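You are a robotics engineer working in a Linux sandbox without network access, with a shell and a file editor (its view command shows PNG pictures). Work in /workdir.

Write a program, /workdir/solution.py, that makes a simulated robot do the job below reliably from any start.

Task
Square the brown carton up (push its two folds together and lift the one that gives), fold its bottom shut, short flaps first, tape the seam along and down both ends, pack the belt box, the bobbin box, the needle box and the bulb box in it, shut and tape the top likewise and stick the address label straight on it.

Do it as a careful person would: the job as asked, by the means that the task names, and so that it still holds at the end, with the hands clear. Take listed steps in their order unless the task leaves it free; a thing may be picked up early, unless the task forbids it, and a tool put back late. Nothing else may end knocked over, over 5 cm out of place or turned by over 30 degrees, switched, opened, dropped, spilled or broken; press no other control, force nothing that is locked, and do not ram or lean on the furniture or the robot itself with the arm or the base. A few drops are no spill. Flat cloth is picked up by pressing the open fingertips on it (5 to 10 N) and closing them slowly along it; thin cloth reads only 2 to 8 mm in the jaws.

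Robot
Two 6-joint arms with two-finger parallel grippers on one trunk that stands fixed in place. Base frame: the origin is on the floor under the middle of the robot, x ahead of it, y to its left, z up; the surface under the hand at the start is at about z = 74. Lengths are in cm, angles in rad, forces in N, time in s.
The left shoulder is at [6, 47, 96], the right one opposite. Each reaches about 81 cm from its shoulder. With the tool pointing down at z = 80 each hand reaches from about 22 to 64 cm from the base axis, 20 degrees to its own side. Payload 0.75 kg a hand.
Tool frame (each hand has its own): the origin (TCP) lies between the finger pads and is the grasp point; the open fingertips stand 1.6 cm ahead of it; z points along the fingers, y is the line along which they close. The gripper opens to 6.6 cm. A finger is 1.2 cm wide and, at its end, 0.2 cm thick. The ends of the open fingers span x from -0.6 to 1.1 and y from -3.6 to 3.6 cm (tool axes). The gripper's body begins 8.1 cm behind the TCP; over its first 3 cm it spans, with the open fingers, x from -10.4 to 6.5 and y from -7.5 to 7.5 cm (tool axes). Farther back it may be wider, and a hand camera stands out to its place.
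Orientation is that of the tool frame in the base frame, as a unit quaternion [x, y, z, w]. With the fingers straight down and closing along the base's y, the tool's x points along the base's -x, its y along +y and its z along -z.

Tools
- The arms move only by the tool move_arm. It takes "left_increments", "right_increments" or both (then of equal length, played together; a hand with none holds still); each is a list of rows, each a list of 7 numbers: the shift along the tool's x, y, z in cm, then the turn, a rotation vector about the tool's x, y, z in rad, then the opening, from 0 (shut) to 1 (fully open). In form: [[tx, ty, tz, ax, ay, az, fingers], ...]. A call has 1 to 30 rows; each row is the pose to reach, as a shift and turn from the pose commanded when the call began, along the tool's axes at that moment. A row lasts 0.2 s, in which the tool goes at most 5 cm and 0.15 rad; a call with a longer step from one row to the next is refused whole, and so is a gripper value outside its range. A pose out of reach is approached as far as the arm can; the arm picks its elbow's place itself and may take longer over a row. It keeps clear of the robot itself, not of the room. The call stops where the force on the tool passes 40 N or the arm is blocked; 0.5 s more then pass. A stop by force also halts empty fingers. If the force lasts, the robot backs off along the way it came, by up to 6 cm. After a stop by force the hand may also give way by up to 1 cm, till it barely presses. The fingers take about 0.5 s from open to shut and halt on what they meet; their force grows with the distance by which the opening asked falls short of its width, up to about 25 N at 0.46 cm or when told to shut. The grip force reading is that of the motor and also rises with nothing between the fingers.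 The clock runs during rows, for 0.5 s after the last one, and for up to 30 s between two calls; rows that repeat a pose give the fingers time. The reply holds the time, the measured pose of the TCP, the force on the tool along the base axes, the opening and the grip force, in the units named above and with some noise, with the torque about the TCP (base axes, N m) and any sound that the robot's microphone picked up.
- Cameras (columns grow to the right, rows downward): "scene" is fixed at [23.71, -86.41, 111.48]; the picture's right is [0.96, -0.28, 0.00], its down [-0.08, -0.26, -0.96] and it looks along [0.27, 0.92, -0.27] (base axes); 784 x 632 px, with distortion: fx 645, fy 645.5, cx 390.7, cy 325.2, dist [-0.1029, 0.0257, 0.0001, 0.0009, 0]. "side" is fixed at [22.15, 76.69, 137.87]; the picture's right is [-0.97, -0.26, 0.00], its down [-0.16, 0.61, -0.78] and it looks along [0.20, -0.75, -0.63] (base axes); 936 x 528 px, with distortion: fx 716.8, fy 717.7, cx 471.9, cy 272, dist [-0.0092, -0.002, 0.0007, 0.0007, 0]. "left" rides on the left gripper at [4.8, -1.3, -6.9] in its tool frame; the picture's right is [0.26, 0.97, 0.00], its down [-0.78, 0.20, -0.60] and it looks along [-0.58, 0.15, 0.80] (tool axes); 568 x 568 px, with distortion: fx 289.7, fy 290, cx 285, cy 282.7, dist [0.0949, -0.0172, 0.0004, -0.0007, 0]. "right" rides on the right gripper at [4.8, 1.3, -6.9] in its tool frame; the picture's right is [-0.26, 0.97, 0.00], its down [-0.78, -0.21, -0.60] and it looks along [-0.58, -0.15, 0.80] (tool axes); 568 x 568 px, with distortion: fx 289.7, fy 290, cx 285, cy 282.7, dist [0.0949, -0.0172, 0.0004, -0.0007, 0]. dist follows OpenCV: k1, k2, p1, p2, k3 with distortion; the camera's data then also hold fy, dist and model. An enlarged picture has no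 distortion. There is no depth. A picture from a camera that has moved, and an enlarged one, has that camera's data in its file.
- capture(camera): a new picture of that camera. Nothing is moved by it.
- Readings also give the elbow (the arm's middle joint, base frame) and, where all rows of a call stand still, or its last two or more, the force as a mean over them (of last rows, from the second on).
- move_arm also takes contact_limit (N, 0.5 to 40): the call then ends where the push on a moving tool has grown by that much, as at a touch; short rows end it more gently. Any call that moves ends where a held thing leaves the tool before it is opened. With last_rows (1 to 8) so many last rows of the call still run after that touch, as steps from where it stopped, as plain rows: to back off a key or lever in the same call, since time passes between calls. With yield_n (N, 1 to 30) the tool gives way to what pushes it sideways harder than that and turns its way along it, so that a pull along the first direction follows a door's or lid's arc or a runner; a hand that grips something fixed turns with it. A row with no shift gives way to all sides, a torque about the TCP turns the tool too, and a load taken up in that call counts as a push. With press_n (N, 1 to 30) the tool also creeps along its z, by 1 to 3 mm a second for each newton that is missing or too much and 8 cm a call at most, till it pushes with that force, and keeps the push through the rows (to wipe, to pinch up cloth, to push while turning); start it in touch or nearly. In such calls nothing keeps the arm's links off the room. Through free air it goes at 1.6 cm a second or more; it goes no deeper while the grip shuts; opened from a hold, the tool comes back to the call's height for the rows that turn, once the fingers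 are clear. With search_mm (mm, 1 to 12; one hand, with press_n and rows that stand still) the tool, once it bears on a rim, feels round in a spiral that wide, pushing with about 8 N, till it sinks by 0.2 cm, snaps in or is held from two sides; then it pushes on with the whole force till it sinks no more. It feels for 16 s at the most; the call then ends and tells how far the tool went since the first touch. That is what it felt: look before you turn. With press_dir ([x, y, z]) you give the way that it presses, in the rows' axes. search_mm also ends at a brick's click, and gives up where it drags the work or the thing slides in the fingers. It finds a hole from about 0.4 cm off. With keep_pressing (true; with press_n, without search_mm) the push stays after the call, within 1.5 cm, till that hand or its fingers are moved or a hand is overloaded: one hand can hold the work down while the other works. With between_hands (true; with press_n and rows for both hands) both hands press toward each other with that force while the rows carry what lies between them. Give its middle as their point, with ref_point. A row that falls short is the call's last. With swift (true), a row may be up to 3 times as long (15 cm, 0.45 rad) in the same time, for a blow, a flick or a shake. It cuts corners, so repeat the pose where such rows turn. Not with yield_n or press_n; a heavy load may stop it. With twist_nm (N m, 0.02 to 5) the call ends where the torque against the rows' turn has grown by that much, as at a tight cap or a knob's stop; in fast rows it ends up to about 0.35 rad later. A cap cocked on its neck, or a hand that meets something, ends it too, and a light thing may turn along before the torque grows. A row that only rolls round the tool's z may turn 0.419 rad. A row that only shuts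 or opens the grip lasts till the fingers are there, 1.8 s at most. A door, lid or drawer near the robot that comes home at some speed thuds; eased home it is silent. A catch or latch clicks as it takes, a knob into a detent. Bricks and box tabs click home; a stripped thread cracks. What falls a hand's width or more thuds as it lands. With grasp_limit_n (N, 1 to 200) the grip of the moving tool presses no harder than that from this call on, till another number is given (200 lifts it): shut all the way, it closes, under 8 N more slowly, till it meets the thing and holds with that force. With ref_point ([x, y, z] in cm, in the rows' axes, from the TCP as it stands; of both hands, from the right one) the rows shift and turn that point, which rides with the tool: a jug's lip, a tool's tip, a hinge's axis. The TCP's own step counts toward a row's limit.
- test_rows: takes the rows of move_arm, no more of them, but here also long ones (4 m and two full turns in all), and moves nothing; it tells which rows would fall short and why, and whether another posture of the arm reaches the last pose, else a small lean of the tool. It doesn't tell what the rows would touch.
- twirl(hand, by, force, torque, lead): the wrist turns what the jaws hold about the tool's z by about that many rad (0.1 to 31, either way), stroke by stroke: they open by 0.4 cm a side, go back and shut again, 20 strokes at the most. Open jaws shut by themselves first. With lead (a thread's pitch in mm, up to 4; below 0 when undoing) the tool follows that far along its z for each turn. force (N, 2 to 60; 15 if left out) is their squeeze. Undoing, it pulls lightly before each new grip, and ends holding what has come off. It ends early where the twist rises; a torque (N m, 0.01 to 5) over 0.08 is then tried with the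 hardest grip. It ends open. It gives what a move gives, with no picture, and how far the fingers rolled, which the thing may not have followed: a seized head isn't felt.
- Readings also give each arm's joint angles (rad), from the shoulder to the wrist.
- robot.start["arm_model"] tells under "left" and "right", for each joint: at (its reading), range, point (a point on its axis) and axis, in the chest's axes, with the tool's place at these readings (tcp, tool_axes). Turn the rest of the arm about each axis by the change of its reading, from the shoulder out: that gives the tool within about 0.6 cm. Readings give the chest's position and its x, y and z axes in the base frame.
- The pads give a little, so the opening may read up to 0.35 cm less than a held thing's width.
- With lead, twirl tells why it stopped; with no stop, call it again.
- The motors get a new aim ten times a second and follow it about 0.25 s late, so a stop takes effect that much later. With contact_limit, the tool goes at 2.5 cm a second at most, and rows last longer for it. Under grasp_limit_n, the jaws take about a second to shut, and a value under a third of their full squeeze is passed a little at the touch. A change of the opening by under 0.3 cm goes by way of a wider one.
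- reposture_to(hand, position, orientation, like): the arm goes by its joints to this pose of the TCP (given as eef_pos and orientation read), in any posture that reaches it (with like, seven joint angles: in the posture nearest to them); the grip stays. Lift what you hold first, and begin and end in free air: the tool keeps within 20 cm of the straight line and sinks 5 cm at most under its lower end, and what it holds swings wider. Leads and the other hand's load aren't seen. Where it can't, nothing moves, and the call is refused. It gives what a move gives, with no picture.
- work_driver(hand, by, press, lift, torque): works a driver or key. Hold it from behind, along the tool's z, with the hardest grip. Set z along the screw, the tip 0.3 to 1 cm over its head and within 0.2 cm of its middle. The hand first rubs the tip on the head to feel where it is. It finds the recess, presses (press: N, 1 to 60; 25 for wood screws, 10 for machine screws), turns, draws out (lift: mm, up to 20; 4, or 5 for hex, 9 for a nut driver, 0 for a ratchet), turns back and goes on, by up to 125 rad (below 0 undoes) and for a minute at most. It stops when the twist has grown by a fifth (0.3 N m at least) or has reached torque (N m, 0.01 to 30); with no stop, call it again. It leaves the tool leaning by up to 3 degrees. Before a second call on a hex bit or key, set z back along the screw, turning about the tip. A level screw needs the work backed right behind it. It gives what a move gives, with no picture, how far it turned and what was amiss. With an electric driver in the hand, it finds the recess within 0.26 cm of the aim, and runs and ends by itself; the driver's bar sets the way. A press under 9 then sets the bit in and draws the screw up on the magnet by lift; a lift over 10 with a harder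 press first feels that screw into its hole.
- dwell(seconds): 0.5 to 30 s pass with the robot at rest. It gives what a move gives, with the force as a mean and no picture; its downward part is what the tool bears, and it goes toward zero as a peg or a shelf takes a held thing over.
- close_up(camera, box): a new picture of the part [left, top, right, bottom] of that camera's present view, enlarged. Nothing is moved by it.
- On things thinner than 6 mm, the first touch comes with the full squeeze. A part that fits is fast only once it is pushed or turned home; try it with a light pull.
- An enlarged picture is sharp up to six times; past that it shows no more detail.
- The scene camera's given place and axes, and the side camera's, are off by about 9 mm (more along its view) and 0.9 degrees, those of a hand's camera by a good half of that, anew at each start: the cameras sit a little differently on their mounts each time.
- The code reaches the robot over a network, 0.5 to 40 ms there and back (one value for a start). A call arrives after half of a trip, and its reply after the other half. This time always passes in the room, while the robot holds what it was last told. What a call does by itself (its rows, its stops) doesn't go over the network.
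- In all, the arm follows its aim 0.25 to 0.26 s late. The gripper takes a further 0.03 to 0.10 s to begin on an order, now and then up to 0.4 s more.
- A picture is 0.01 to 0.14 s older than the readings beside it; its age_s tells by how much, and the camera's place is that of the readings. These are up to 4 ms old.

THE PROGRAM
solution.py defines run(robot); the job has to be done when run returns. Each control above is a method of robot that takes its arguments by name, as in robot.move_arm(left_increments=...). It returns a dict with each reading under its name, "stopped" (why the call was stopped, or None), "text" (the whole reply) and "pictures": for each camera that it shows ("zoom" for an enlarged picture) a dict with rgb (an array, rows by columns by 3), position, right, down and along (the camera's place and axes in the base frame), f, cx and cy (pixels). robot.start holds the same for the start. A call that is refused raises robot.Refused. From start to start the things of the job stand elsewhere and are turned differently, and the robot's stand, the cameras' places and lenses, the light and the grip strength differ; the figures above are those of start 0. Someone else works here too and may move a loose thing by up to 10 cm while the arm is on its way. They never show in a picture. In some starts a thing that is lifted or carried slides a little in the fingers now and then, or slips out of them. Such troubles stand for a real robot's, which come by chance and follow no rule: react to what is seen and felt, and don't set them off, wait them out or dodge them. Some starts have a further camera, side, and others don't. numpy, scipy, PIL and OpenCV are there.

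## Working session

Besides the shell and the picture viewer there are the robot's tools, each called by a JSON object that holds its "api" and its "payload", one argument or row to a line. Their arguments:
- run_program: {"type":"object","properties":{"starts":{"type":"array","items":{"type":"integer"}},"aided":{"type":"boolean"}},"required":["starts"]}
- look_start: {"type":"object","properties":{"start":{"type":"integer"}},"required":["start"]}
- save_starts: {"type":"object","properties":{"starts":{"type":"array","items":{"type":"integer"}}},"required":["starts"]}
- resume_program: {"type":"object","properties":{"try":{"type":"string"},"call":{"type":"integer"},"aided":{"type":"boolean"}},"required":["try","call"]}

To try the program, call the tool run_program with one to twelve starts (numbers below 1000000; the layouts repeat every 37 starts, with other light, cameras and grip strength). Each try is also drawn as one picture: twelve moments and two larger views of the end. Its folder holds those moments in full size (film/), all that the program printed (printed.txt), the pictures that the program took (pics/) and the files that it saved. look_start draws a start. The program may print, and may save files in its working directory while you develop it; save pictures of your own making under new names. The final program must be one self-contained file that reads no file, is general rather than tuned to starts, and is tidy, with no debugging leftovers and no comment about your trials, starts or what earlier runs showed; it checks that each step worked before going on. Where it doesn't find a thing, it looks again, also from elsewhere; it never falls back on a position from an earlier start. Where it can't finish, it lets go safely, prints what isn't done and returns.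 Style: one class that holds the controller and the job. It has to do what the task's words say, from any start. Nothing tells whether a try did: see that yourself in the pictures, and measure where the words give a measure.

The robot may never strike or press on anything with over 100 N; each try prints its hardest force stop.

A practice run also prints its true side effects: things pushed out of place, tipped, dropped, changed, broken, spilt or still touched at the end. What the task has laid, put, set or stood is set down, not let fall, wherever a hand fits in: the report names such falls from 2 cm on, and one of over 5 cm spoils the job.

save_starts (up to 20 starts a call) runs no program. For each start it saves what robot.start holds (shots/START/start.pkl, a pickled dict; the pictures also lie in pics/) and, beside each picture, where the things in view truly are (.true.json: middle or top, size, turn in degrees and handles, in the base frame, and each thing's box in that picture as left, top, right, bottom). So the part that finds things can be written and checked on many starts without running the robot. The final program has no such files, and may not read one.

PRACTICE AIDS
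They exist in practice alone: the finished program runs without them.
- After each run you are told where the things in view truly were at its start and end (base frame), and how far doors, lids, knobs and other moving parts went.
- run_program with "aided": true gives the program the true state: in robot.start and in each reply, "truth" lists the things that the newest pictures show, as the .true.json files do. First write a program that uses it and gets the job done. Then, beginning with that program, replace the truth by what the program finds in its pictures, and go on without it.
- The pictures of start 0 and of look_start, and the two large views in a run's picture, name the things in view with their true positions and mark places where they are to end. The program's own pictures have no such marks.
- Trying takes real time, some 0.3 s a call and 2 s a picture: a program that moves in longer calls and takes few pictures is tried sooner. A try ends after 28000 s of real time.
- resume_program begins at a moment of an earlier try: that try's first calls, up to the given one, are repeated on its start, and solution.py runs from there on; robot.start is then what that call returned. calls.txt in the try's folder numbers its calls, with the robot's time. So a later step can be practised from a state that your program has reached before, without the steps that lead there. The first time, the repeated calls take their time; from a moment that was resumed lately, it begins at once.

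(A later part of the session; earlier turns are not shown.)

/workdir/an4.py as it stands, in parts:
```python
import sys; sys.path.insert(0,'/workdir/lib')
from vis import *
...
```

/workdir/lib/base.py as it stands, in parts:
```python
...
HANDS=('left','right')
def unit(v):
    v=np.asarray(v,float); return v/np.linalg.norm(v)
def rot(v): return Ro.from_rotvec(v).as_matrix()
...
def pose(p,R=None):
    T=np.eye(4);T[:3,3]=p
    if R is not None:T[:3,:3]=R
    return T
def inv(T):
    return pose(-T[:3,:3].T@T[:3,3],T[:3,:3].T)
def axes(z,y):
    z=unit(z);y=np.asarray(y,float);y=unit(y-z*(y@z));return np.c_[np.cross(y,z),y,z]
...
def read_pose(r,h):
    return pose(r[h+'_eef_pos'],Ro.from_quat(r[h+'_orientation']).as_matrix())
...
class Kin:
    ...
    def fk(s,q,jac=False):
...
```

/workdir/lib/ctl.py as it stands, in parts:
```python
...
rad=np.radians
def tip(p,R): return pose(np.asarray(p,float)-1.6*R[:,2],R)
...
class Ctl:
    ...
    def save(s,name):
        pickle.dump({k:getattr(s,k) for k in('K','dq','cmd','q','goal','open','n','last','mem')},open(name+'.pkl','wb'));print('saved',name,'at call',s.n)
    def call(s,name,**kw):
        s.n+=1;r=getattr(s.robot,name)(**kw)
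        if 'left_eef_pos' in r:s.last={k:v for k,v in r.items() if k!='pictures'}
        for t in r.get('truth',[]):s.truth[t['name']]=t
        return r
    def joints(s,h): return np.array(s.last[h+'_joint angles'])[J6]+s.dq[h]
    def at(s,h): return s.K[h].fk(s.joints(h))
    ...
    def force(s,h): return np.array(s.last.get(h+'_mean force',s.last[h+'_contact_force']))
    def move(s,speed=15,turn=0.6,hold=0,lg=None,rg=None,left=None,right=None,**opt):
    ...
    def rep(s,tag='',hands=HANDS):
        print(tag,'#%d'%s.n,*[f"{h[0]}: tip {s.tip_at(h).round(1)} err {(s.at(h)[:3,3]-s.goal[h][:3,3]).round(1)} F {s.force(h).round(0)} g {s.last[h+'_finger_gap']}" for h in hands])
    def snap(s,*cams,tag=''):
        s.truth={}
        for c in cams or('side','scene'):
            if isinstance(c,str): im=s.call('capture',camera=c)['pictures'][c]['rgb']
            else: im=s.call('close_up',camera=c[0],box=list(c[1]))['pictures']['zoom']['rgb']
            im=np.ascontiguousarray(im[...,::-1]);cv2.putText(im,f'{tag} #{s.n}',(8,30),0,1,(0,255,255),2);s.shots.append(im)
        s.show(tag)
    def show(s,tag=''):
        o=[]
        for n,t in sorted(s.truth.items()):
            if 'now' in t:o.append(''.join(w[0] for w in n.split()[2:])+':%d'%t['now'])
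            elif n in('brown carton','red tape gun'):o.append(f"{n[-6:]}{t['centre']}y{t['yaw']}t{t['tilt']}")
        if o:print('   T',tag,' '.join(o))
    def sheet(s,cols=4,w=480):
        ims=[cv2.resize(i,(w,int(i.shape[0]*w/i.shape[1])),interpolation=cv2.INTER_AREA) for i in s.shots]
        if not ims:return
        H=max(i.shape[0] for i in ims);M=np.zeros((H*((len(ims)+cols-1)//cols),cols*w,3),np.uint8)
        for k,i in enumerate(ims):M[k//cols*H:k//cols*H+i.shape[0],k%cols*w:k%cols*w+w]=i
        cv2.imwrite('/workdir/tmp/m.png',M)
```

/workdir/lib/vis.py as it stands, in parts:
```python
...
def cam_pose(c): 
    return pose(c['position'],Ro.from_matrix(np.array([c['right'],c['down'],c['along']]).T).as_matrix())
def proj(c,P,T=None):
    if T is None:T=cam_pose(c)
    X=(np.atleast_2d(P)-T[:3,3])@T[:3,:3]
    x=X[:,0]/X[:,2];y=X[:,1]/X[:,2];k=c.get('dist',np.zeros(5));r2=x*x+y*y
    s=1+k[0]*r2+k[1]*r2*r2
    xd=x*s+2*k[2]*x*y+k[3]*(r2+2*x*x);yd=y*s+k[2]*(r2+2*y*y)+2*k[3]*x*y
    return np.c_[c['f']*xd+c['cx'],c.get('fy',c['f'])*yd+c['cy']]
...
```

View /workdir/tmp/m.png

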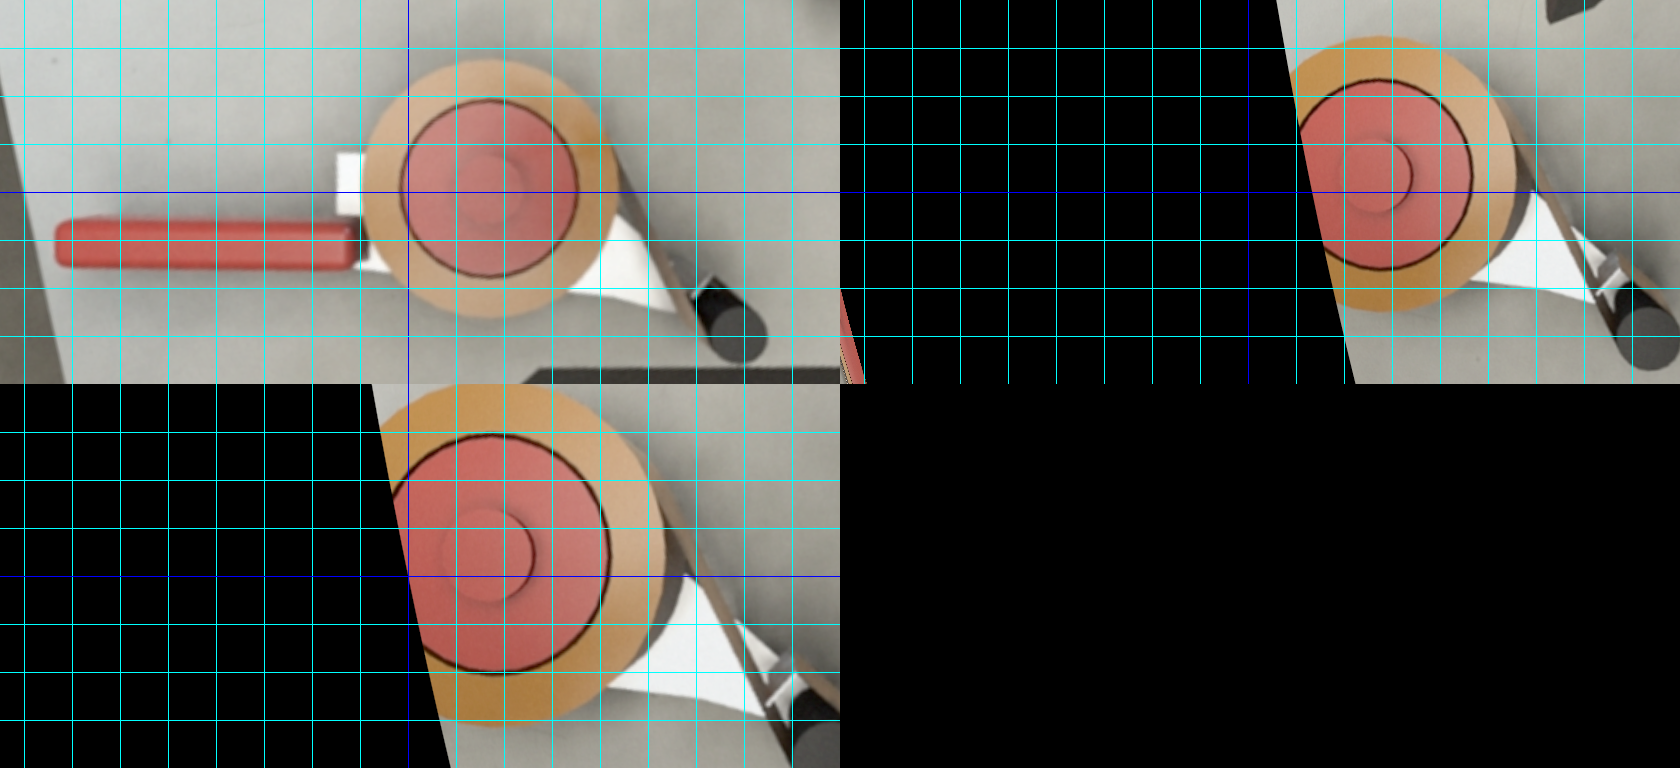

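```bash
cd /workdir
cat > solution.py <<'E'
import sys; sys.path.insert(0,'/workdir/lib')
from ctl import *
SC=('scene',(200,200,600,520));SD=('side',(300,60,660,350))
def run(robot):
    c=Ctl(robot)
    try: job(c)
    finally: c.sheet(4,400)
def jt(c):
    for h in HANDS:
        T,J,_=c.K[h].fk(c.joints(h),True);J=J.copy();J[:3]/=100
        print('    ',h,'dq',((c.joints(h)-c.q[h])*1000).round(),'tau',(J.T@np.r_[c.force(h),c.last[h+'_torque']]).round(2))
def job(c):
    yaw=rad(3.3);u=rot([0,0,yaw])@Y;v=rot([0,0,yaw])@X
    B=np.array([47.1,-9.6,74.2]);A=B+22*u
    RL=axes(-Z*np.cos(.31)-u*np.sin(.31),v);RRf=lambda a:axes(-Z*np.cos(a)+u*np.sin(a),-v);RR=RRf(.31)
    print(RL[:,0],RR[:,0])
    C=B-15*u
    c.move(left=tip(A+u*2+Z*6,RL),right=tip(C-u*2+Z*6,RR),lg=.7,rg=.7)
    c.move(left=tip(A+u*2-Z*0.3,RL),right=tip(C-u*2-Z*0.3,RR),speed=6,hold=1);c.rep('down');c.save('down')
    for d in (0,1.5,3,4.5,6,7.5):
        c.move(left=tip(A+u*(.6-d*.7)-Z*0.2,RL),right=tip(C+u*(d-.6)-Z*0.1,RR),speed=3,hold=2);c.rep('push');jt(c);c.snap(SC)
E
```

```text
(no output)
```

{"api": "run_program", "payload": {
  "starts": [0],
  "aided": true
}}

```text
start 0: the program ran to its end; ended at 17 s after 14 calls; force stops 3, the hardest at 40 N; side effects: pk carton is still touched; pk carton right is still touched; pk carton left is still touched; pk carton back is still touched; picture: runs/010_start0/film.png
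truly, at the start (base frame, cm): brown carton middle [46.5, 1.4, 74.2], turned -87.0 degrees; belt box middle [52.2, 27.6, 75.9], turned -84.0 degrees; brown carton inside top [42.0, 1.1, 81.8], turned -87.0 degrees; bobbin box middle [43.8, 26.5, 75.8], turned -89.0 degrees; needle box middle [33.5, 30.6, 75.6], turned 2.0 degrees; bulb box middle [34.1, 22.1, 76.1], turned 7.0 degrees; address label middle [67.2, -27.2, 81.5], turned -101.0 degrees; brown carton back bottom flap middle [38.5, -14.1, 75.1], turned to 0.0 degrees (shut 90.0, open 0.0); brown carton right bottom flap middle [39.0, -17.6, 74.4], turned to -0.0 degrees (shut 90.0, open 0.0); brown carton back wall middle [47.3, -13.6, 75.1], turned to 178.0 degrees (shut 90.0, open 0.0); brown carton front bottom flap middle [37.6, 0.9, 74.2], turned to 0.0 degrees (shut 90.0, open 0.0); brown carton right wall middle [47.5, -17.1, 74.4], turned to 2.0 degrees (shut 90.0, open 0.0); brown carton left bottom flap middle [37.8, 4.4, 74.8], turned to 0.0 degrees (shut 90.0, open 0.0); order tray middle [42.3, 26.9, 74.6], turned -86.0 degrees; brown carton left wall middle [46.3, 4.9, 74.8], turned to 2.0 degrees (shut 90.0, open 0.0); brown carton back top flap middle [56.2, -13.1, 75.1], turned to 0.0 degrees (shut 90.0, open 0.0)
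truly, at the end (base frame, cm): brown carton middle [47.7, 1.7, 74.2], turned -87.0 degrees; belt box middle [52.2, 27.6, 75.9], turned -84.0 degrees; brown carton inside top [43.3, 1.5, 81.9], turned -87.0 degrees; bobbin box middle [43.8, 26.5, 75.8], turned -89.0 degrees; needle box middle [33.5, 30.6, 75.6], turned 2.0 degrees; bulb box middle [34.1, 22.1, 76.1], turned 7.0 degrees; address label middle [67.2, -27.2, 81.5], turned -101.0 degrees; brown carton left wall middle [47.5, 5.2, 74.9], turned to 2.0 degrees (shut 90.0, open 0.0); brown carton right wall middle [48.8, -16.8, 74.4], turned to 2.0 degrees (shut 90.0, open 0.0); brown carton left top flap middle [56.0, 5.7, 74.9], turned to 0.0 degrees (shut 90.0, open 0.0); brown carton right top flap middle [57.3, -16.3, 74.4], turned to 0.0 degrees (shut 90.0, open 0.0); brown carton back wall middle [48.6, -13.2, 75.1], turned to 178.0 degrees (shut 90.0, open 0.0); brown carton left bottom flap middle [39.0, 4.7, 74.9], turned to 0.0 degrees (shut 90.0, open 0.0); brown carton right bottom flap middle [40.3, -17.2, 74.4], turned to -0.0 degrees (shut 90.0, open 0.0); brown carton back top flap middle [57.5, -12.7, 75.1], turned to 0.0 degrees (shut 90.0, open 0.0); brown carton front top flap middle [56.6, 2.2, 74.2], turned to 0.1 degrees (shut 90.0, open 0.0)
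truly, parts that move: brown carton back bottom flap turns from 90 (shut) to 0 (open) degrees: 0 at the start, 0 to 0 on the way, 0 at the end; brown carton right bottom flap turns from 90 (shut) to 0 (open) degrees: -0 at the start, -0 to -0 on the way, -0 at the end; brown carton back wall turns from 90 (shut) to 0 (open) degrees: 178 at the start, 178 to 178 on the way, 178 at the end; brown carton front bottom flap turns from 90 (shut) to 0 (open) degrees: 0 at the start, 0 to 0 on the way, 0 at the end; brown carton right wall turns from 90 (shut) to 0 (open) degrees: 2 at the start, 2 to 2 on the way, 2 at the end; brown carton left bottom flap turns from 90 (shut) to 0 (open) degrees: 0 at the start, 0 to 0 on the way, 0 at the end; brown carton left wall turns from 90 (shut) to 0 (open) degrees: 2 at the start, 2 to 2 on the way, 2 at the end; brown carton back top flap turns from 90 (shut) to 0 (open) degrees: 0 at the start, 0 to 0 on the way, 0 at the end
.7] err [ 0.7 -1.5  0.6] F [-6. -9.  9.] g 4.56
     left dq [-26. -14.  -0.  -9.   9.   4.] tau [-1.77 -1.82  2.69 -0.75  2.12 -0.03]
     right dq [-37. -15.   8.   8.   3. -12.] tau [-2.49 -2.46  1.47 -0.97  1.31 -0.04]
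   T  carton[46.5, 1.5, 74.2]y-87.0t0 btf:0 bw:178 ftf:0 lbf:0 ltf:0 lw:2 rbf:0 rtf:0 rw:2
push #7 l: tip [47.1 13.  74.7] err [1.2 2.1 0.7] F [-18.  22.  17.] g 4.41 r: tip [ 48.8 -25.   74.6] err [ 0.9 -2.8  0.5] F [-15. -18.  15.] g 4.41
     left dq [-43. -20.   7. -19.  27.  -1.] tau [-2.92 -3.83  5.1  -1.41  4.11 -0.11]
     right dq [-61. -18.  14.  -7.  15. -14.] tau [-4.36 -3.45  4.21 -1.84  3.01 -0.11]
   T  carton[46.7, 1.6, 74.2]y-87.0t0 btf:0 bw:178 ftf:0 lbf:0 ltf:0 lw:2 rbf:0 rtf:0 rw:2
   ! 9 ['stops so far: 1, the hardest at 40 N', 'stopped in row 5 (left hand): the force on the tool passed its limit at 40 N (the readings are from after the stop); the commanded pose is now the measured one']
push #9 l: tip [47.6 13.  74.6] err [0. 0. 0.] F [-21.  28.  20.] g 4.37 r: tip [ 48.9 -25.1  74.6] err [0. 0. 0.] F [-19. -25.  20.] g 4.48
     left dq [0. 0. 0. 0. 0. 0.] tau [-4.54 -4.19  6.67 -1.74  5.51 -0.08]
     right dq [0. 0. 0. 0. 0. 0.] tau [-6.7  -4.51  5.5  -2.62  4.06 -0.07]
   T  carton[47.2, 1.6, 74.2]y-88.0t0 btf:0 bw:178 ftf:0 lbf:0 ltf:0 lw:2 rbf:0 rtf:0 rw:2
   ! 11 ['stops so far: 2, the hardest at 40 N', 'stopped in row 11 (left hand): the force on the tool passed its limit at 40 N (the readings are from after the stop); the commanded pose is now the measured one']
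push #11 l: tip [47.9 13.1 74.7] err [0. 0. 0.] F [ 0. -1.  3.] g 4.67 r: tip [ 49.5 -25.1  74.6] err [0. 0. 0.] F [1. 1. 2.] g 4.52
     left dq [0. 0. 0. 0. 0. 0.] tau [ 0.12 -2.1  -1.41  0.16 -0.43  0.04]
     right dq [0. 0. 0. 0. 0. 0.] tau [ 0.02 -1.44 -1.17 -0.01 -0.4  -0.06]
   T  carton[47.4, 1.7, 74.2]y-87.0t0 btf:0 bw:178 ftf:0 lbf:0 ltf:0 lw:2 rbf:0 rtf:0 rw:2
   ! 13 ['stops so far: 3, the hardest at 40 N', 'stopped in row 10 (left hand): the force on the tool passed its limit at 40 N (the readings are from after the stop); the commanded pose is now the measured one']
push #13 l: tip [48.1 13.1 74.6] err [0. 0. 0.] F [-3.  2.  2.] g 4.64 r: tip [ 49.9 -25.1  74.6] err [0. 0. 0.] F [2. 0. 1.] g 4.56
     left dq [0. 0. 0. 0. 0. 0.] tau [-0.15 -0.3   0.64 -0.07  0.42  0.04]
     right dq [0. 0. 0. 0. 0. 0.] tau [-0.35 -1.15 -1.23 -0.06 -0.56 -0.05]
   T  carton[47.7, 1.7, 74.2]y-87.0t0 btf:0 bw:178 ftf:0 lbf:0 ltf:0 lw:2 rbf:0 rtf:0 rw:2
```

View /workdir/tmp/m.png

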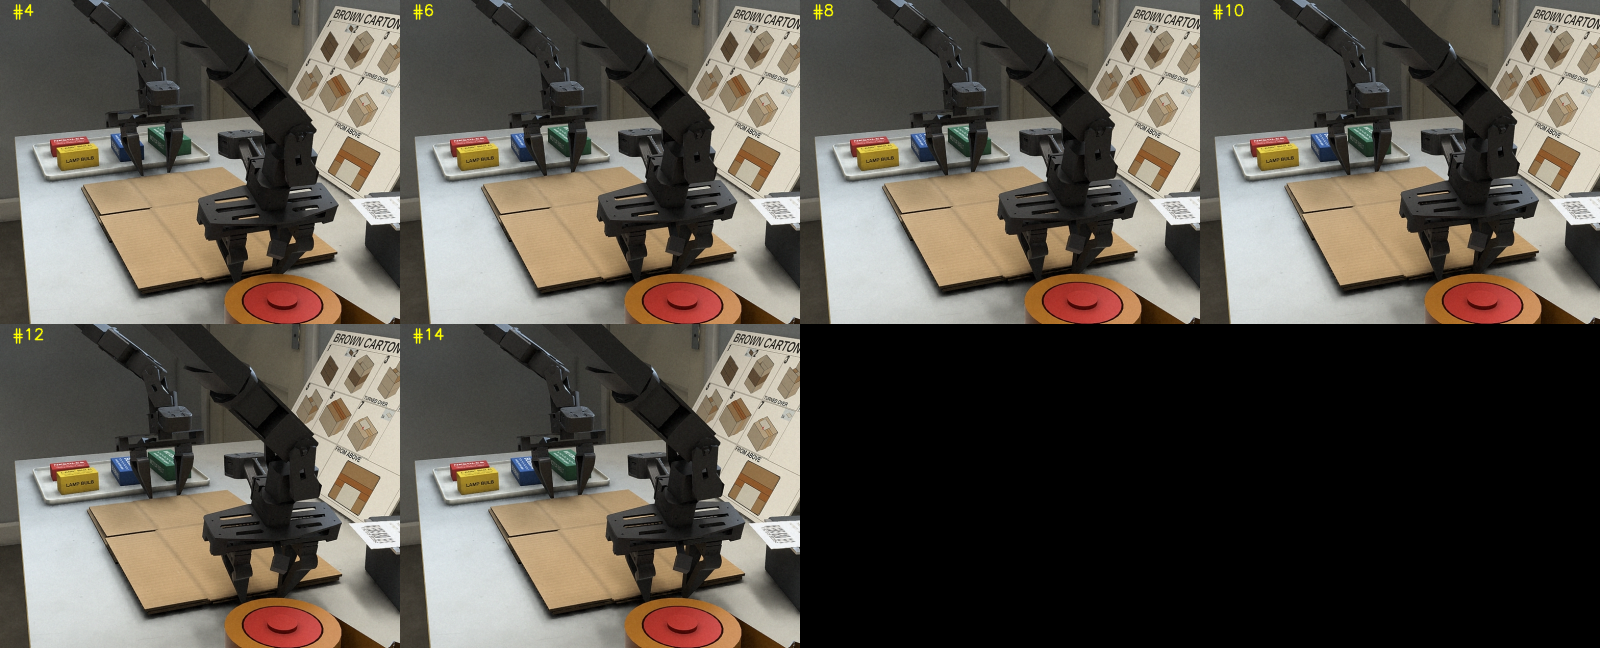

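```bash
cd /workdir
sed -i "s/+':%d'%t\['now'\])/+':%g'%t['now'])/" lib/ctl.py
cat > solution.py <<'E'
import sys; sys.path.insert(0,'/workdir/lib')
from ctl import *
SC=('scene',(300,380,560,540));SD=('side',(340,240,520,340))
def run(robot):
    c=Ctl(robot)
    try: job(c)
    finally: c.sheet(4,400)
def job(c):
    yaw=rad(3.3);u=rot([0,0,yaw])@Y;v=rot([0,0,yaw])@X
    B=np.array([47.1,-9.6,74.2]);A=B+22*u;C=B-15*u
    RLf=lambda a:axes(-Z*np.cos(a)-u*np.sin(a),v);RRf=lambda a:axes(-Z*np.cos(a)+u*np.sin(a),-v)
    c.move(left=tip(A+u*2+Z*6,RLf(.3)),right=tip(C-u*2+Z*6,RRf(.3)),lg=.7,rg=.7)
    for al,ar,zl,zr,lift in ((.3,.3,0.1,0.1,'r'),(.5,.45,0.1,0.1,'r'),(.5,.45,0.1,.9,'r'),(.5,.45,0.1,.1,'l'),(.5,.45,0.1,.9,'l'),(.1,.1,0.1,.1,'r')):
        RL=RLf(al);RR=RRf(ar)
        c.move(left=tip(A+u*2+Z*zl,RL),right=tip(C-u*2+Z*(zr-.2),RR),speed=6,hold=1)
        pl=A-u*.8+Z*(zl+.3)-v*.6;pr=C+u*1.8+Z*(zr+.2)-v*.6
        c.move(left=tip(pl,RL),right=tip(pr,RR),speed=3,hold=1);c.rep('push')
        if lift=='r':c.move(right=tip(pr+Z*3.5+u*.5,RR),speed=3,hold=2)
        else:c.move(left=tip(pl+Z*3.5-u*.5,RL),speed=3,hold=2)
        c.rep('lift');c.snap(SC,SD)
        c.move(left=tip(pl,RL),right=tip(pr,RR),speed=4)
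        c.move(left=tip(A+u*2+Z*1,RL),right=tip(C-u*2+Z*1,RR),speed=6)
E
```

```text
(no output)
```

{"api": "run_program", "payload": {
  "starts": [0],
  "aided": true
}}

```text
start 0: the program ran to its end; ended at 55 s after 43 calls; force stops 0; side effects: pk carton left is still touched; picture: runs/011_start0/film.png
truly, at the start (base frame, cm): brown carton middle [46.5, 1.4, 74.2], turned -87.0 degrees; belt box middle [52.2, 27.6, 75.9], turned -84.0 degrees; brown carton inside top [42.0, 1.1, 81.8], turned -87.0 degrees; bobbin box middle [43.8, 26.5, 75.8], turned -89.0 degrees; needle box middle [33.5, 30.6, 75.6], turned 2.0 degrees; bulb box middle [34.1, 22.1, 76.1], turned 7.0 degrees; address label middle [67.2, -27.2, 81.5], turned -101.0 degrees; brown carton back bottom flap middle [38.5, -14.1, 75.1], turned to 0.0 degrees (shut 90.0, open 0.0); brown carton right bottom flap middle [39.0, -17.6, 74.4], turned to -0.0 degrees (shut 90.0, open 0.0); brown carton back wall middle [47.3, -13.6, 75.1], turned to 178.0 degrees (shut 90.0, open 0.0); brown carton front bottom flap middle [37.6, 0.9, 74.2], turned to 0.0 degrees (shut 90.0, open 0.0); brown carton right wall middle [47.5, -17.1, 74.4], turned to 2.0 degrees (shut 90.0, open 0.0); brown carton left bottom flap middle [37.8, 4.4, 74.8], turned to 0.0 degrees (shut 90.0, open 0.0); order tray middle [42.3, 26.9, 74.6], turned -86.0 degrees; brown carton left wall middle [46.3, 4.9, 74.8], turned to 2.0 degrees (shut 90.0, open 0.0); brown carton back top flap middle [56.2, -13.1, 75.1], turned to 0.0 degrees (shut 90.0, open 0.0)
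truly, at the end (base frame, cm): brown carton middle [46.2, 6.1, 74.2], turned -85.0 degrees; belt box middle [52.2, 28.1, 75.9], turned -83.0 degrees; brown carton inside top [41.8, 5.7, 81.8], turned -85.0 degrees; bobbin box middle [43.8, 26.9, 75.8], turned -88.0 degrees; needle box middle [33.4, 30.8, 75.6], turned 3.0 degrees; bulb box middle [34.1, 22.4, 76.1], turned 8.0 degrees; address label middle [67.2, -27.2, 81.5], turned -101.0 degrees; brown carton left wall middle [45.9, 9.6, 74.8], turned to 2.0 degrees (shut 90.0, open 0.0); brown carton left bottom flap middle [37.5, 8.8, 74.8], turned to -0.1 degrees (shut 90.0, open 0.0); brown carton left top flap middle [54.4, 10.3, 74.8], turned to -0.0 degrees (shut 90.0, open 0.0); brown carton front bottom flap middle [37.4, 5.3, 74.2], turned to 0.4 degrees (shut 90.0, open 0.0); brown carton front top flap middle [55.1, 6.9, 74.2], turned to 0.3 degrees (shut 90.0, open 0.0); brown carton right wall middle [47.9, -12.4, 74.4], turned to 2.0 degrees (shut 90.0, open 0.0); red tape gun middle [42.5, -38.8, 76.9], turned -12.0 degrees; order tray middle [42.2, 27.3, 74.6], turned -85.0 degrees; brown carton right bottom flap middle [39.4, -13.1, 74.4], turned to 0.0 degrees (shut 90.0, open 0.0)
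truly, parts that move: brown carton back bottom flap turns from 90 (shut) to 0 (open) degrees: 0 at the start, 0 to 0 on the way, 0 at the end; brown carton right bottom flap turns from 90 (shut) to 0 (open) degrees: -0 at the start, -0 to -0 on the way, 0 at the end; brown carton back wall turns from 90 (shut) to 0 (open) degrees: 178 at the start, 178 to 178 on the way, 178 at the end; brown carton front bottom flap turns from 90 (shut) to 0 (open) degrees: 0 at the start, 0 to 0.4 on the way, 0.4 at the end; brown carton right wall turns from 90 (shut) to 0 (open) degrees: 2 at the start, 2 to 2 on the way, 2 at the end; brown carton left bottom flap turns from 90 (shut) to 0 (open) degrees: 0 at the start, -0.1 to 0 on the way, -0.1 at the end; brown carton left wall turns from 90 (shut) to 0 (open) degrees: 2 at the start, 2 to 2 on the way, 2 at the end; brown carton back top flap turns from 90 (shut) to 0 (open) degrees: 0 at the start, 0 to 0 on the way, 0 at the end
push #3 l: tip [45.7 12.9 74.6] err [0.5 1.3 0. ] F [-13.  15.   7.] g 4.6 r: tip [ 48.  -24.9  74.6] err [ 0.7 -2.1  0.1] F [ -9. -14.   7.] g 4.56
lift #4 l: tip [45.9 13.  74.7] err [0.6 1.4 0.1] F [-11.  14.   7.] g 4.64 r: tip [ 47.7 -24.9  76.8] err [ 0.5 -2.6 -1.2] F [ 1. -9. -6.] g 4.6
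   T  carton[46.6, 1.7, 74.8]y-88.0t3 btf:0 bw:178 lbf:0 ltf:0 lw:2 rbf:-0 rtf:-0 rw:2
push #10 l: tip [46.3 12.9 74.8] err [1.  1.4 0.2] F [-10.  14.   7.] g 4.6 r: tip [ 48.3 -25.   74.7] err [ 1.  -2.2  0.2] F [ -8. -14.   8.] g 4.52
lift #11 l: tip [46.2 13.  74.8] err [0.9 1.4 0.2] F [-7. 12.  7.] g 4.6 r: tip [ 47.8 -24.9  76.8] err [ 0.6 -2.6 -1.2] F [  3. -10.  -7.] g 4.6
   T  carton[46.7, 1.7, 74.7]y-87.0t3 bw:178 lbf:-0 ltf:0 lw:2 rbf:-0 rtf:-0 rw:2 pe gun[42.5, -38.8, 76.9]y-12.0t0
push #17 l: tip [46.4 13.3 74.8] err [1.1 1.8 0.2] F [-10.  15.   9.] g 4.6 r: tip [ 47.6 -24.6  74.9] err [ 0.4 -1.8 -0.4] F [ 2. -8. -1.] g 4.56
lift #18 l: tip [46.4 13.3 74.8] err [1.1 1.8 0.2] F [-9. 15.  6.] g 4.6 r: tip [ 47.6 -24.5  77.6] err [ 0.4 -2.2 -1.2] F [ 1. -8. -6.] g 4.6
   T  carton[46.7, 2.1, 74.9]y-86.0t4 bw:178 ftf:0.3 lbf:-0 ltf:0 lw:2 rbf:-0 rtf:0.2 rw:2
push #24 l: tip [46.4 13.2 74.8] err [1.1 1.6 0.2] F [-11.  15.   8.] g 4.6 r: tip [ 48.2 -24.7  74.8] err [ 0.9 -1.9  0.3] F [ -6. -12.   8.] g 4.56
lift #25 l: tip [44.9 11.3 77. ] err [-0.4  0.3 -1.1] F [-1.  1. -6.] g 4.6 r: tip [ 47.1 -22.6  74.8] err [-0.1  0.2  0.3] F [-7. -3.  3.] g 4.6
   T  carton[46.0, 4.2, 74.2]y-87.0t0 bw:178 fbf:0.4 ftf:0.3 lbf:-0 ltf:0 lw:2 rbf:0 rtf:0.2 rw:2
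push #31 l: tip [46.2 12.  75.6] err [0.9 0.5 1. ] F [-8. 10. 10.] g 4.6 r: tip [ 46.9 -22.8  74.9] err [-0.3 -0.  -0.4] F [-1. -1. -2.] g 4.6
lift #32 l: tip [45.1 11.6 76.9] err [-0.2  0.5 -1.2] F [-1.  1. -6.] g 4.6 r: tip [ 46.8 -22.7  74.9] err [-0.4  0.1 -0.4] F [-1. -2. -2.] g 4.6
   T  carton[46.3, 4.7, 74.2]y-84.0t0 bw:178 fbf:0.4 ftf:0.3 lbf:-0.1 ltf:-0 lw:2 rbf:0 rtf:0.2 rw:2
push #38 l: tip [46.1 12.  75.3] err [0.8 0.5 0.7] F [-9. 11.  8.] g 4.6 r: tip [ 47.2 -22.8  74.7] err [-0.1  0.   0.2] F [-8. -5.  3.] g 4.6
lift #39 l: tip [46.1 12.  75.3] err [0.8 0.5 0.7] F [-8. 10.  7.] g 4.6 r: tip [ 46.7 -22.7  76.8] err [-0.5 -0.4 -1.2] F [ 1. -1. -6.] g 4.6
   T  carton[46.7, 4.7, 74.2]y-85.0t0 bw:178 fbf:0.4 ftf:0.3 lbf:-0.1 ltf:-0 lw:2 rbf:0 rtf:0.2 rw:2
```

View /workdir/tmp/m.png

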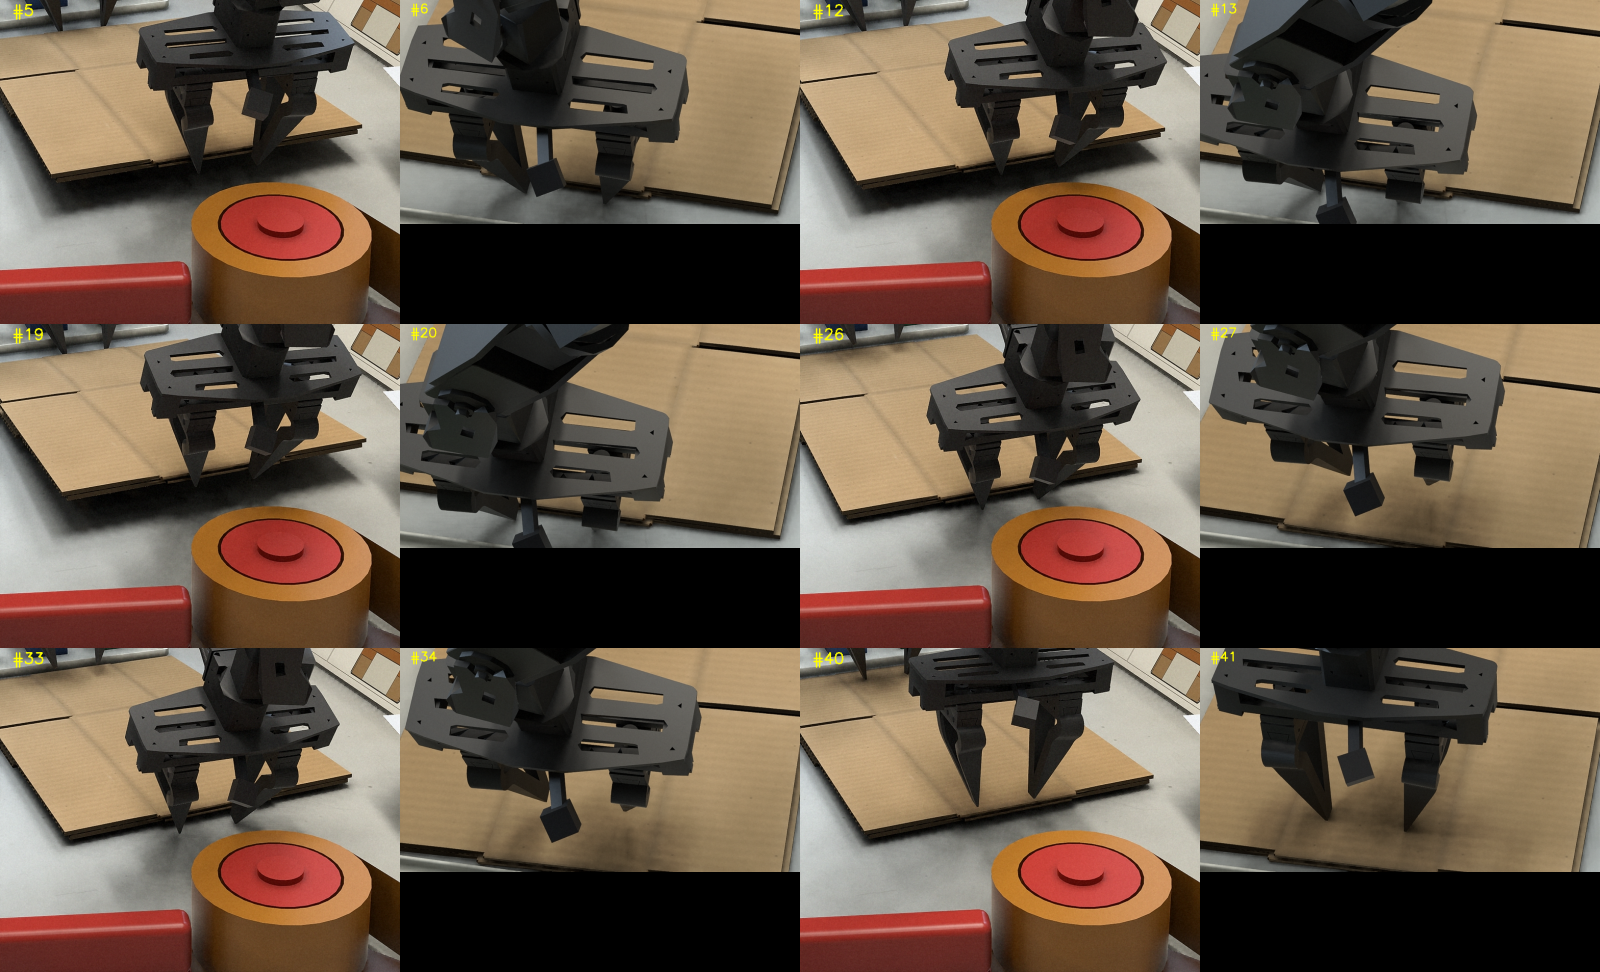

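```bash
cd /workdir
cat > solution.py <<'E'
import sys; sys.path.insert(0,'/workdir/lib')
from ctl import *
SC=('scene',(260,330,580,540));SD=('side',(340,240,520,340))
def run(robot):
    c=Ctl(robot)
    try: job(c)
    finally: c.sheet(4,400)
def job(c):
    yaw=rad(3.3);u=rot([0,0,yaw])@Y;v=rot([0,0,yaw])@X
    B=np.array([47.1,-9.6,74.2]);A=B+22*u;C=B-15*u
    RLf=lambda a:axes(-Z*np.cos(a)-u*np.sin(a),v);RRf=lambda a:axes(-Z*np.cos(a)+u*np.sin(a),-v)
    c.move(left=tip(A+u*2+Z*6,RLf(.3)),right=tip(C-u*2+Z*6,RRf(.3)),lg=.7,rg=.7)
    al,ar,zl,zr=.3,.4,.1,.1
    RL=RLf(al);RR=RRf(ar)
    c.move(left=tip(A+u*2+Z*zl,RL),right=tip(C-u*2+Z*(zr-.2),RR),speed=6,hold=1)
    pl=A-u*.8+Z*(zl+.3)-v*.6;pr=C+u*1.8+Z*(zr+.2)-v*.6
    c.move(left=tip(pl,RL),right=tip(pr,RR),speed=3,hold=1);c.rep('push')
    pr=pr+Z*4+u*.5
    c.move(right=tip(pr,RR),speed=3,hold=2);c.rep('lift');c.snap(SC);c.save('lift')
    for k in range(5):
        pl=pl-u*.6-v*.35+Z*.1;pr=pr+u*1-v*.45+Z*.35
        r=c.move(left=tip(pl,RL),right=tip(pr,RR),speed=3,hold=3);c.rep('more');c.snap(SC)
        if r['stopped']:break
E
```

```text
(no output)
```

{"api": "run_program", "payload": {
  "starts": [0],
  "aided": true
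}}

```text
start 0: the program ran to its end; ended at 16 s after 13 calls; force stops 0; side effects: pk carton is still touched; pk carton right is still touched; pk carton left is still touched; picture: runs/012_start0/film.png
truly, at the start (base frame, cm): brown carton middle [46.5, 1.4, 74.2], turned -87.0 degrees; belt box middle [52.2, 27.6, 75.9], turned -84.0 degrees; brown carton inside top [42.0, 1.1, 81.8], turned -87.0 degrees; bobbin box middle [43.8, 26.5, 75.8], turned -89.0 degrees; needle box middle [33.5, 30.6, 75.6], turned 2.0 degrees; bulb box middle [34.1, 22.1, 76.1], turned 7.0 degrees; address label middle [67.2, -27.2, 81.5], turned -101.0 degrees; brown carton back bottom flap middle [38.5, -14.1, 75.1], turned to 0.0 degrees (shut 90.0, open 0.0); brown carton right bottom flap middle [39.0, -17.6, 74.4], turned to -0.0 degrees (shut 90.0, open 0.0); brown carton back wall middle [47.3, -13.6, 75.1], turned to 178.0 degrees (shut 90.0, open 0.0); brown carton front bottom flap middle [37.6, 0.9, 74.2], turned to 0.0 degrees (shut 90.0, open 0.0); brown carton right wall middle [47.5, -17.1, 74.4], turned to 2.0 degrees (shut 90.0, open 0.0); brown carton left bottom flap middle [37.8, 4.4, 74.8], turned to 0.0 degrees (shut 90.0, open 0.0); order tray middle [42.3, 26.9, 74.6], turned -86.0 degrees; brown carton left wall middle [46.3, 4.9, 74.8], turned to 2.0 degrees (shut 90.0, open 0.0); brown carton back top flap middle [56.2, -13.1, 75.1], turned to 0.0 degrees (shut 90.0, open 0.0)
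truly, at the end (base frame, cm): brown carton middle [46.8, 1.6, 75.4], turned -87.0 degrees; belt box middle [52.2, 27.6, 75.9], turned -84.0 degrees; brown carton inside top [42.3, 2.3, 83.0], turned -87.0 degrees; bobbin box middle [43.8, 26.5, 75.8], turned -89.0 degrees; needle box middle [33.5, 30.6, 75.6], turned 2.0 degrees; bulb box middle [34.1, 22.1, 76.1], turned 7.0 degrees; address label middle [67.2, -27.2, 81.5], turned -101.0 degrees; brown carton left wall middle [46.6, 5.2, 75.7], turned to 2.0 degrees (shut 90.0, open 0.0); brown carton right wall middle [47.7, -16.7, 77.7], turned to 2.0 degrees (shut 90.0, open 0.0); brown carton left bottom flap middle [38.2, 4.8, 75.7], turned to 0.0 degrees (shut 90.0, open 0.0); brown carton right top flap middle [56.2, -16.3, 77.7], turned to -0.0 degrees (shut 90.0, open 0.0); brown carton left top flap middle [55.1, 5.6, 75.7], turned to 0.0 degrees (shut 90.0, open 0.0); brown carton back wall middle [47.6, -13.1, 78.0], turned to 178.0 degrees (shut 90.0, open 0.0); brown carton right bottom flap middle [39.3, -17.1, 77.8], turned to -0.0 degrees (shut 90.0, open 0.0); order tray middle [42.3, 26.9, 74.6], turned -86.0 degrees; brown carton front bottom flap middle [38.0, 1.2, 75.4], turned to -0.0 degrees (shut 90.0, open 0.0)
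truly, parts that move: brown carton back bottom flap turns from 90 (shut) to 0 (open) degrees: 0 at the start, 0 to 0 on the way, 0 at the end; brown carton right bottom flap turns from 90 (shut) to 0 (open) degrees: -0 at the start, -0 to -0 on the way, -0 at the end; brown carton back wall turns from 90 (shut) to 0 (open) degrees: 178 at the start, 178 to 178 on the way, 178 at the end; brown carton front bottom flap turns from 90 (shut) to 0 (open) degrees: 0 at the start, 0 to 0 on the way, -0 at the end; brown carton right wall turns from 90 (shut) to 0 (open) degrees: 2 at the start, 2 to 2 on the way, 2 at the end; brown carton left bottom flap turns from 90 (shut) to 0 (open) degrees: 0 at the start, 0 to 0 on the way, 0 at the end; brown carton left wall turns from 90 (shut) to 0 (open) degrees: 2 at the start, 2 to 2 on the way, 2 at the end; brown carton back top flap turns from 90 (shut) to 0 (open) degrees: 0 at the start, 0 to 0 on the way, 0 at the end
push #3 l: tip [45.8 12.8 74.7] err [0.6 1.2 0.1] F [-12.  14.   7.] g 4.6 r: tip [ 48.2 -25.   74.8] err [ 0.9 -2.2  0.3] F [ -8. -13.   8.] g 4.52
lift #4 l: tip [45.9 12.9 74.7] err [0.6 1.3 0.1] F [-11.  14.   7.] g 4.6 r: tip [ 47.7 -24.9  77.2] err [ 0.5 -2.6 -1.3] F [  1. -10.  -6.] g 4.6
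   T  carton[46.6, 1.6, 75.0]y-88.0t4 btf:0 bw:178 lbf:0 ltf:0 lw:2 rbf:-0 rtf:-0 rw:2
saved lift at call 5
more #6 l: tip [45.9 12.9 74.6] err [ 0.9  2.  -0.1] F [-11.  16.   7.] g 4.56 r: tip [ 47.8 -24.8  77.6] err [ 1.1 -3.5 -1.2] F [  5. -12.  -6.] g 4.6
   T  carton[46.6, 1.6, 75.1]y-88.0t5 btf:0 bw:178 lbf:0 ltf:0 lw:2 rbf:-0 rtf:-0 rw:2
more #8 l: tip [46.  12.9 74.7] err [ 1.4  2.6 -0.1] F [-13.  20.   8.] g 4.52 r: tip [ 48.  -24.8  78.1] err [ 1.8 -4.4 -1.1] F [  9. -15.  -5.] g 4.6
   T  carton[46.7, 1.6, 75.2]y-88.0t5 btf:0 bw:178 lbf:0 ltf:0 lw:2 rbf:-0 rtf:-0 rw:2
more #10 l: tip [45.9 12.9 74.6] err [ 1.6  3.2 -0.3] F [-12.  22.   8.] g 4.56 r: tip [ 48.2 -24.8  78.4] err [ 2.4 -5.3 -1.2] F [ 12. -17.  -4.] g 4.56
   T  carton[46.8, 1.7, 75.3]y-87.0t6 bw:178 fbf:-0 lbf:0 ltf:0 lw:2 rbf:-0 rtf:-0 rw:2
   ! 12 ['stops so far: 1', 'stopped in row 4 (right hand): the arm was blocked (hand on something outside); the commanded pose is now the measured one']
more #12 l: tip [45.9 12.9 74.6] err [0. 0. 0.] F [-14.  27.   8.] g 4.56 r: tip [ 48.3 -25.   78.7] err [0. 0. 0.] F [ 14. -20.  -4.] g 4.6
   T  carton[46.8, 1.6, 75.4]y-87.0t6 bw:178 fbf:-0 lbf:0 ltf:0 lw:2 rbf:-0 rtf:-0 rw:2
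```

View /workdir/tmp/m.png

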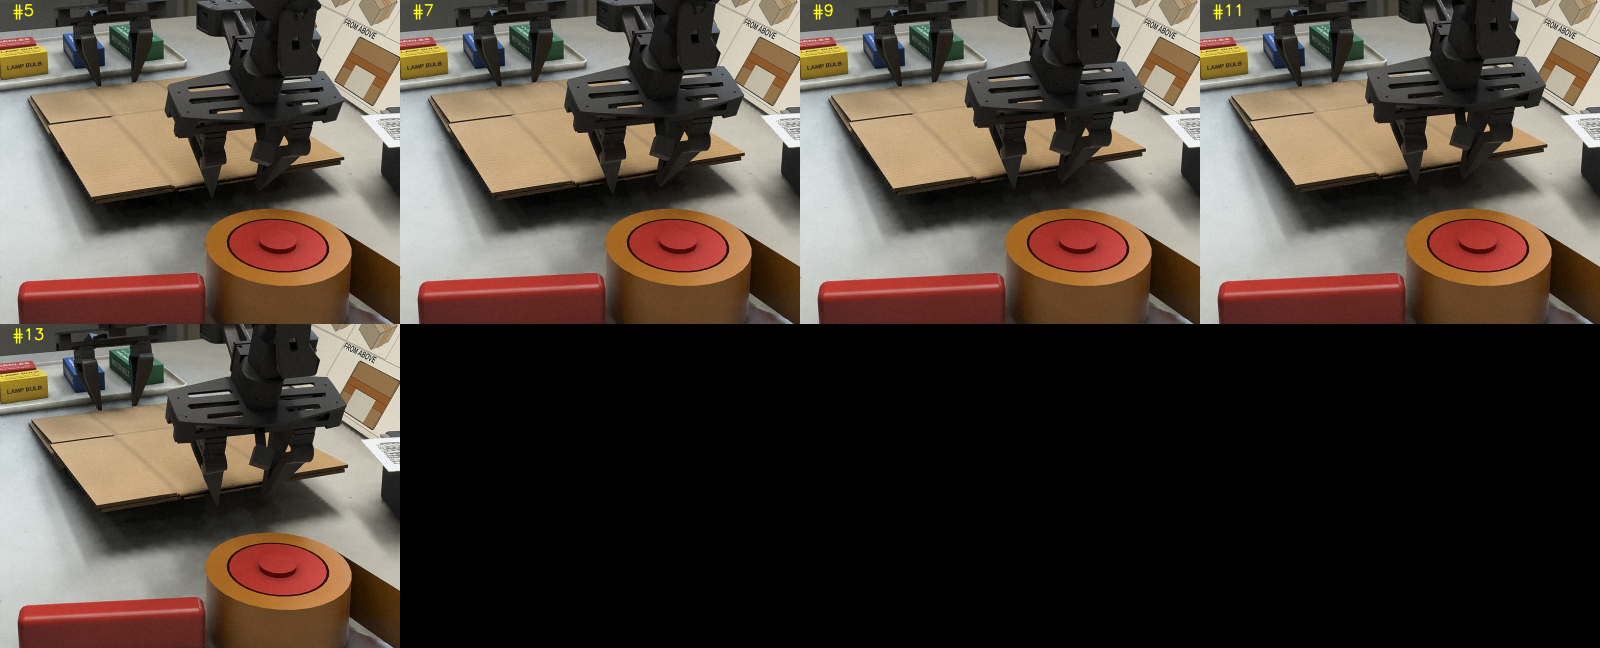

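```bash
cd /workdir
cat > solution.py <<'E'
import sys; sys.path.insert(0,'/workdir/lib')
from ctl import *
def look(h,eye,at,up):
    s=1 if h=='left' else -1
    cr=np.array([0.26*s,0.97,0]);ca=unit([-0.58,0.15*s,0.80]);cr=unit(cr-ca*(cr@ca));M=np.c_[cr,np.cross(ca,cr),ca]
    al=unit(np.array(at)-eye);dn=unit(-np.array(up)+al*(al@up));Rc=np.c_[np.cross(dn,al),dn,al];R=Rc@M.T
    return pose(np.array(eye)-R@[4.8,-1.3*s,-6.9],R)
def run(robot):
    c=Ctl(robot)
    def z(h,P,w=48):
        r=c.call('capture',camera=h);p=r['pictures'][h];u=proj(p,P,c.at(h)@inv(read_pose(c.last,h))@cam_pose(p))[0]
        u=np.clip(u,w+1,567-w);c.snap((h,[int(u[0]-w),int(u[1]-w),int(u[0]+w),int(u[1]+w)]))
    yaw=rad(3.3);u=rot([0,0,yaw])@Y;v=rot([0,0,yaw])@X
    B=np.array([47.1,-9.6,74.2]);A=B+22*u;C=B-15*u
    R=axes(-Z+X*.35,Y)
    c.move(left=tip(A-v*17+Z*3,R),right=tip(C-v*17+Z*3,R))
    z('left',A-v*12.5+Z*.2);z('left',A-v*5+Z*.2);z('right',C-v*12.5+Z*.6);z('right',C-v*5+Z*.6)
    c.move(left=tip(A-v*17+Z*13,R),right=tip(B-v*17+Z*3,R))
    z('right',B-v*12.5+Z*.6);z('right',B+u*7-v*12.5+Z*.6)
    c.move(left=tip(A-v*17+Z*13+u*10,R),right=tip(C-v*17+Z*13,R))
    c.snap(('scene',[370,455,470,505]),('side',[400,300,500,350]))
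    c.sheet(4,480)
E
```

```text
(no output)
```

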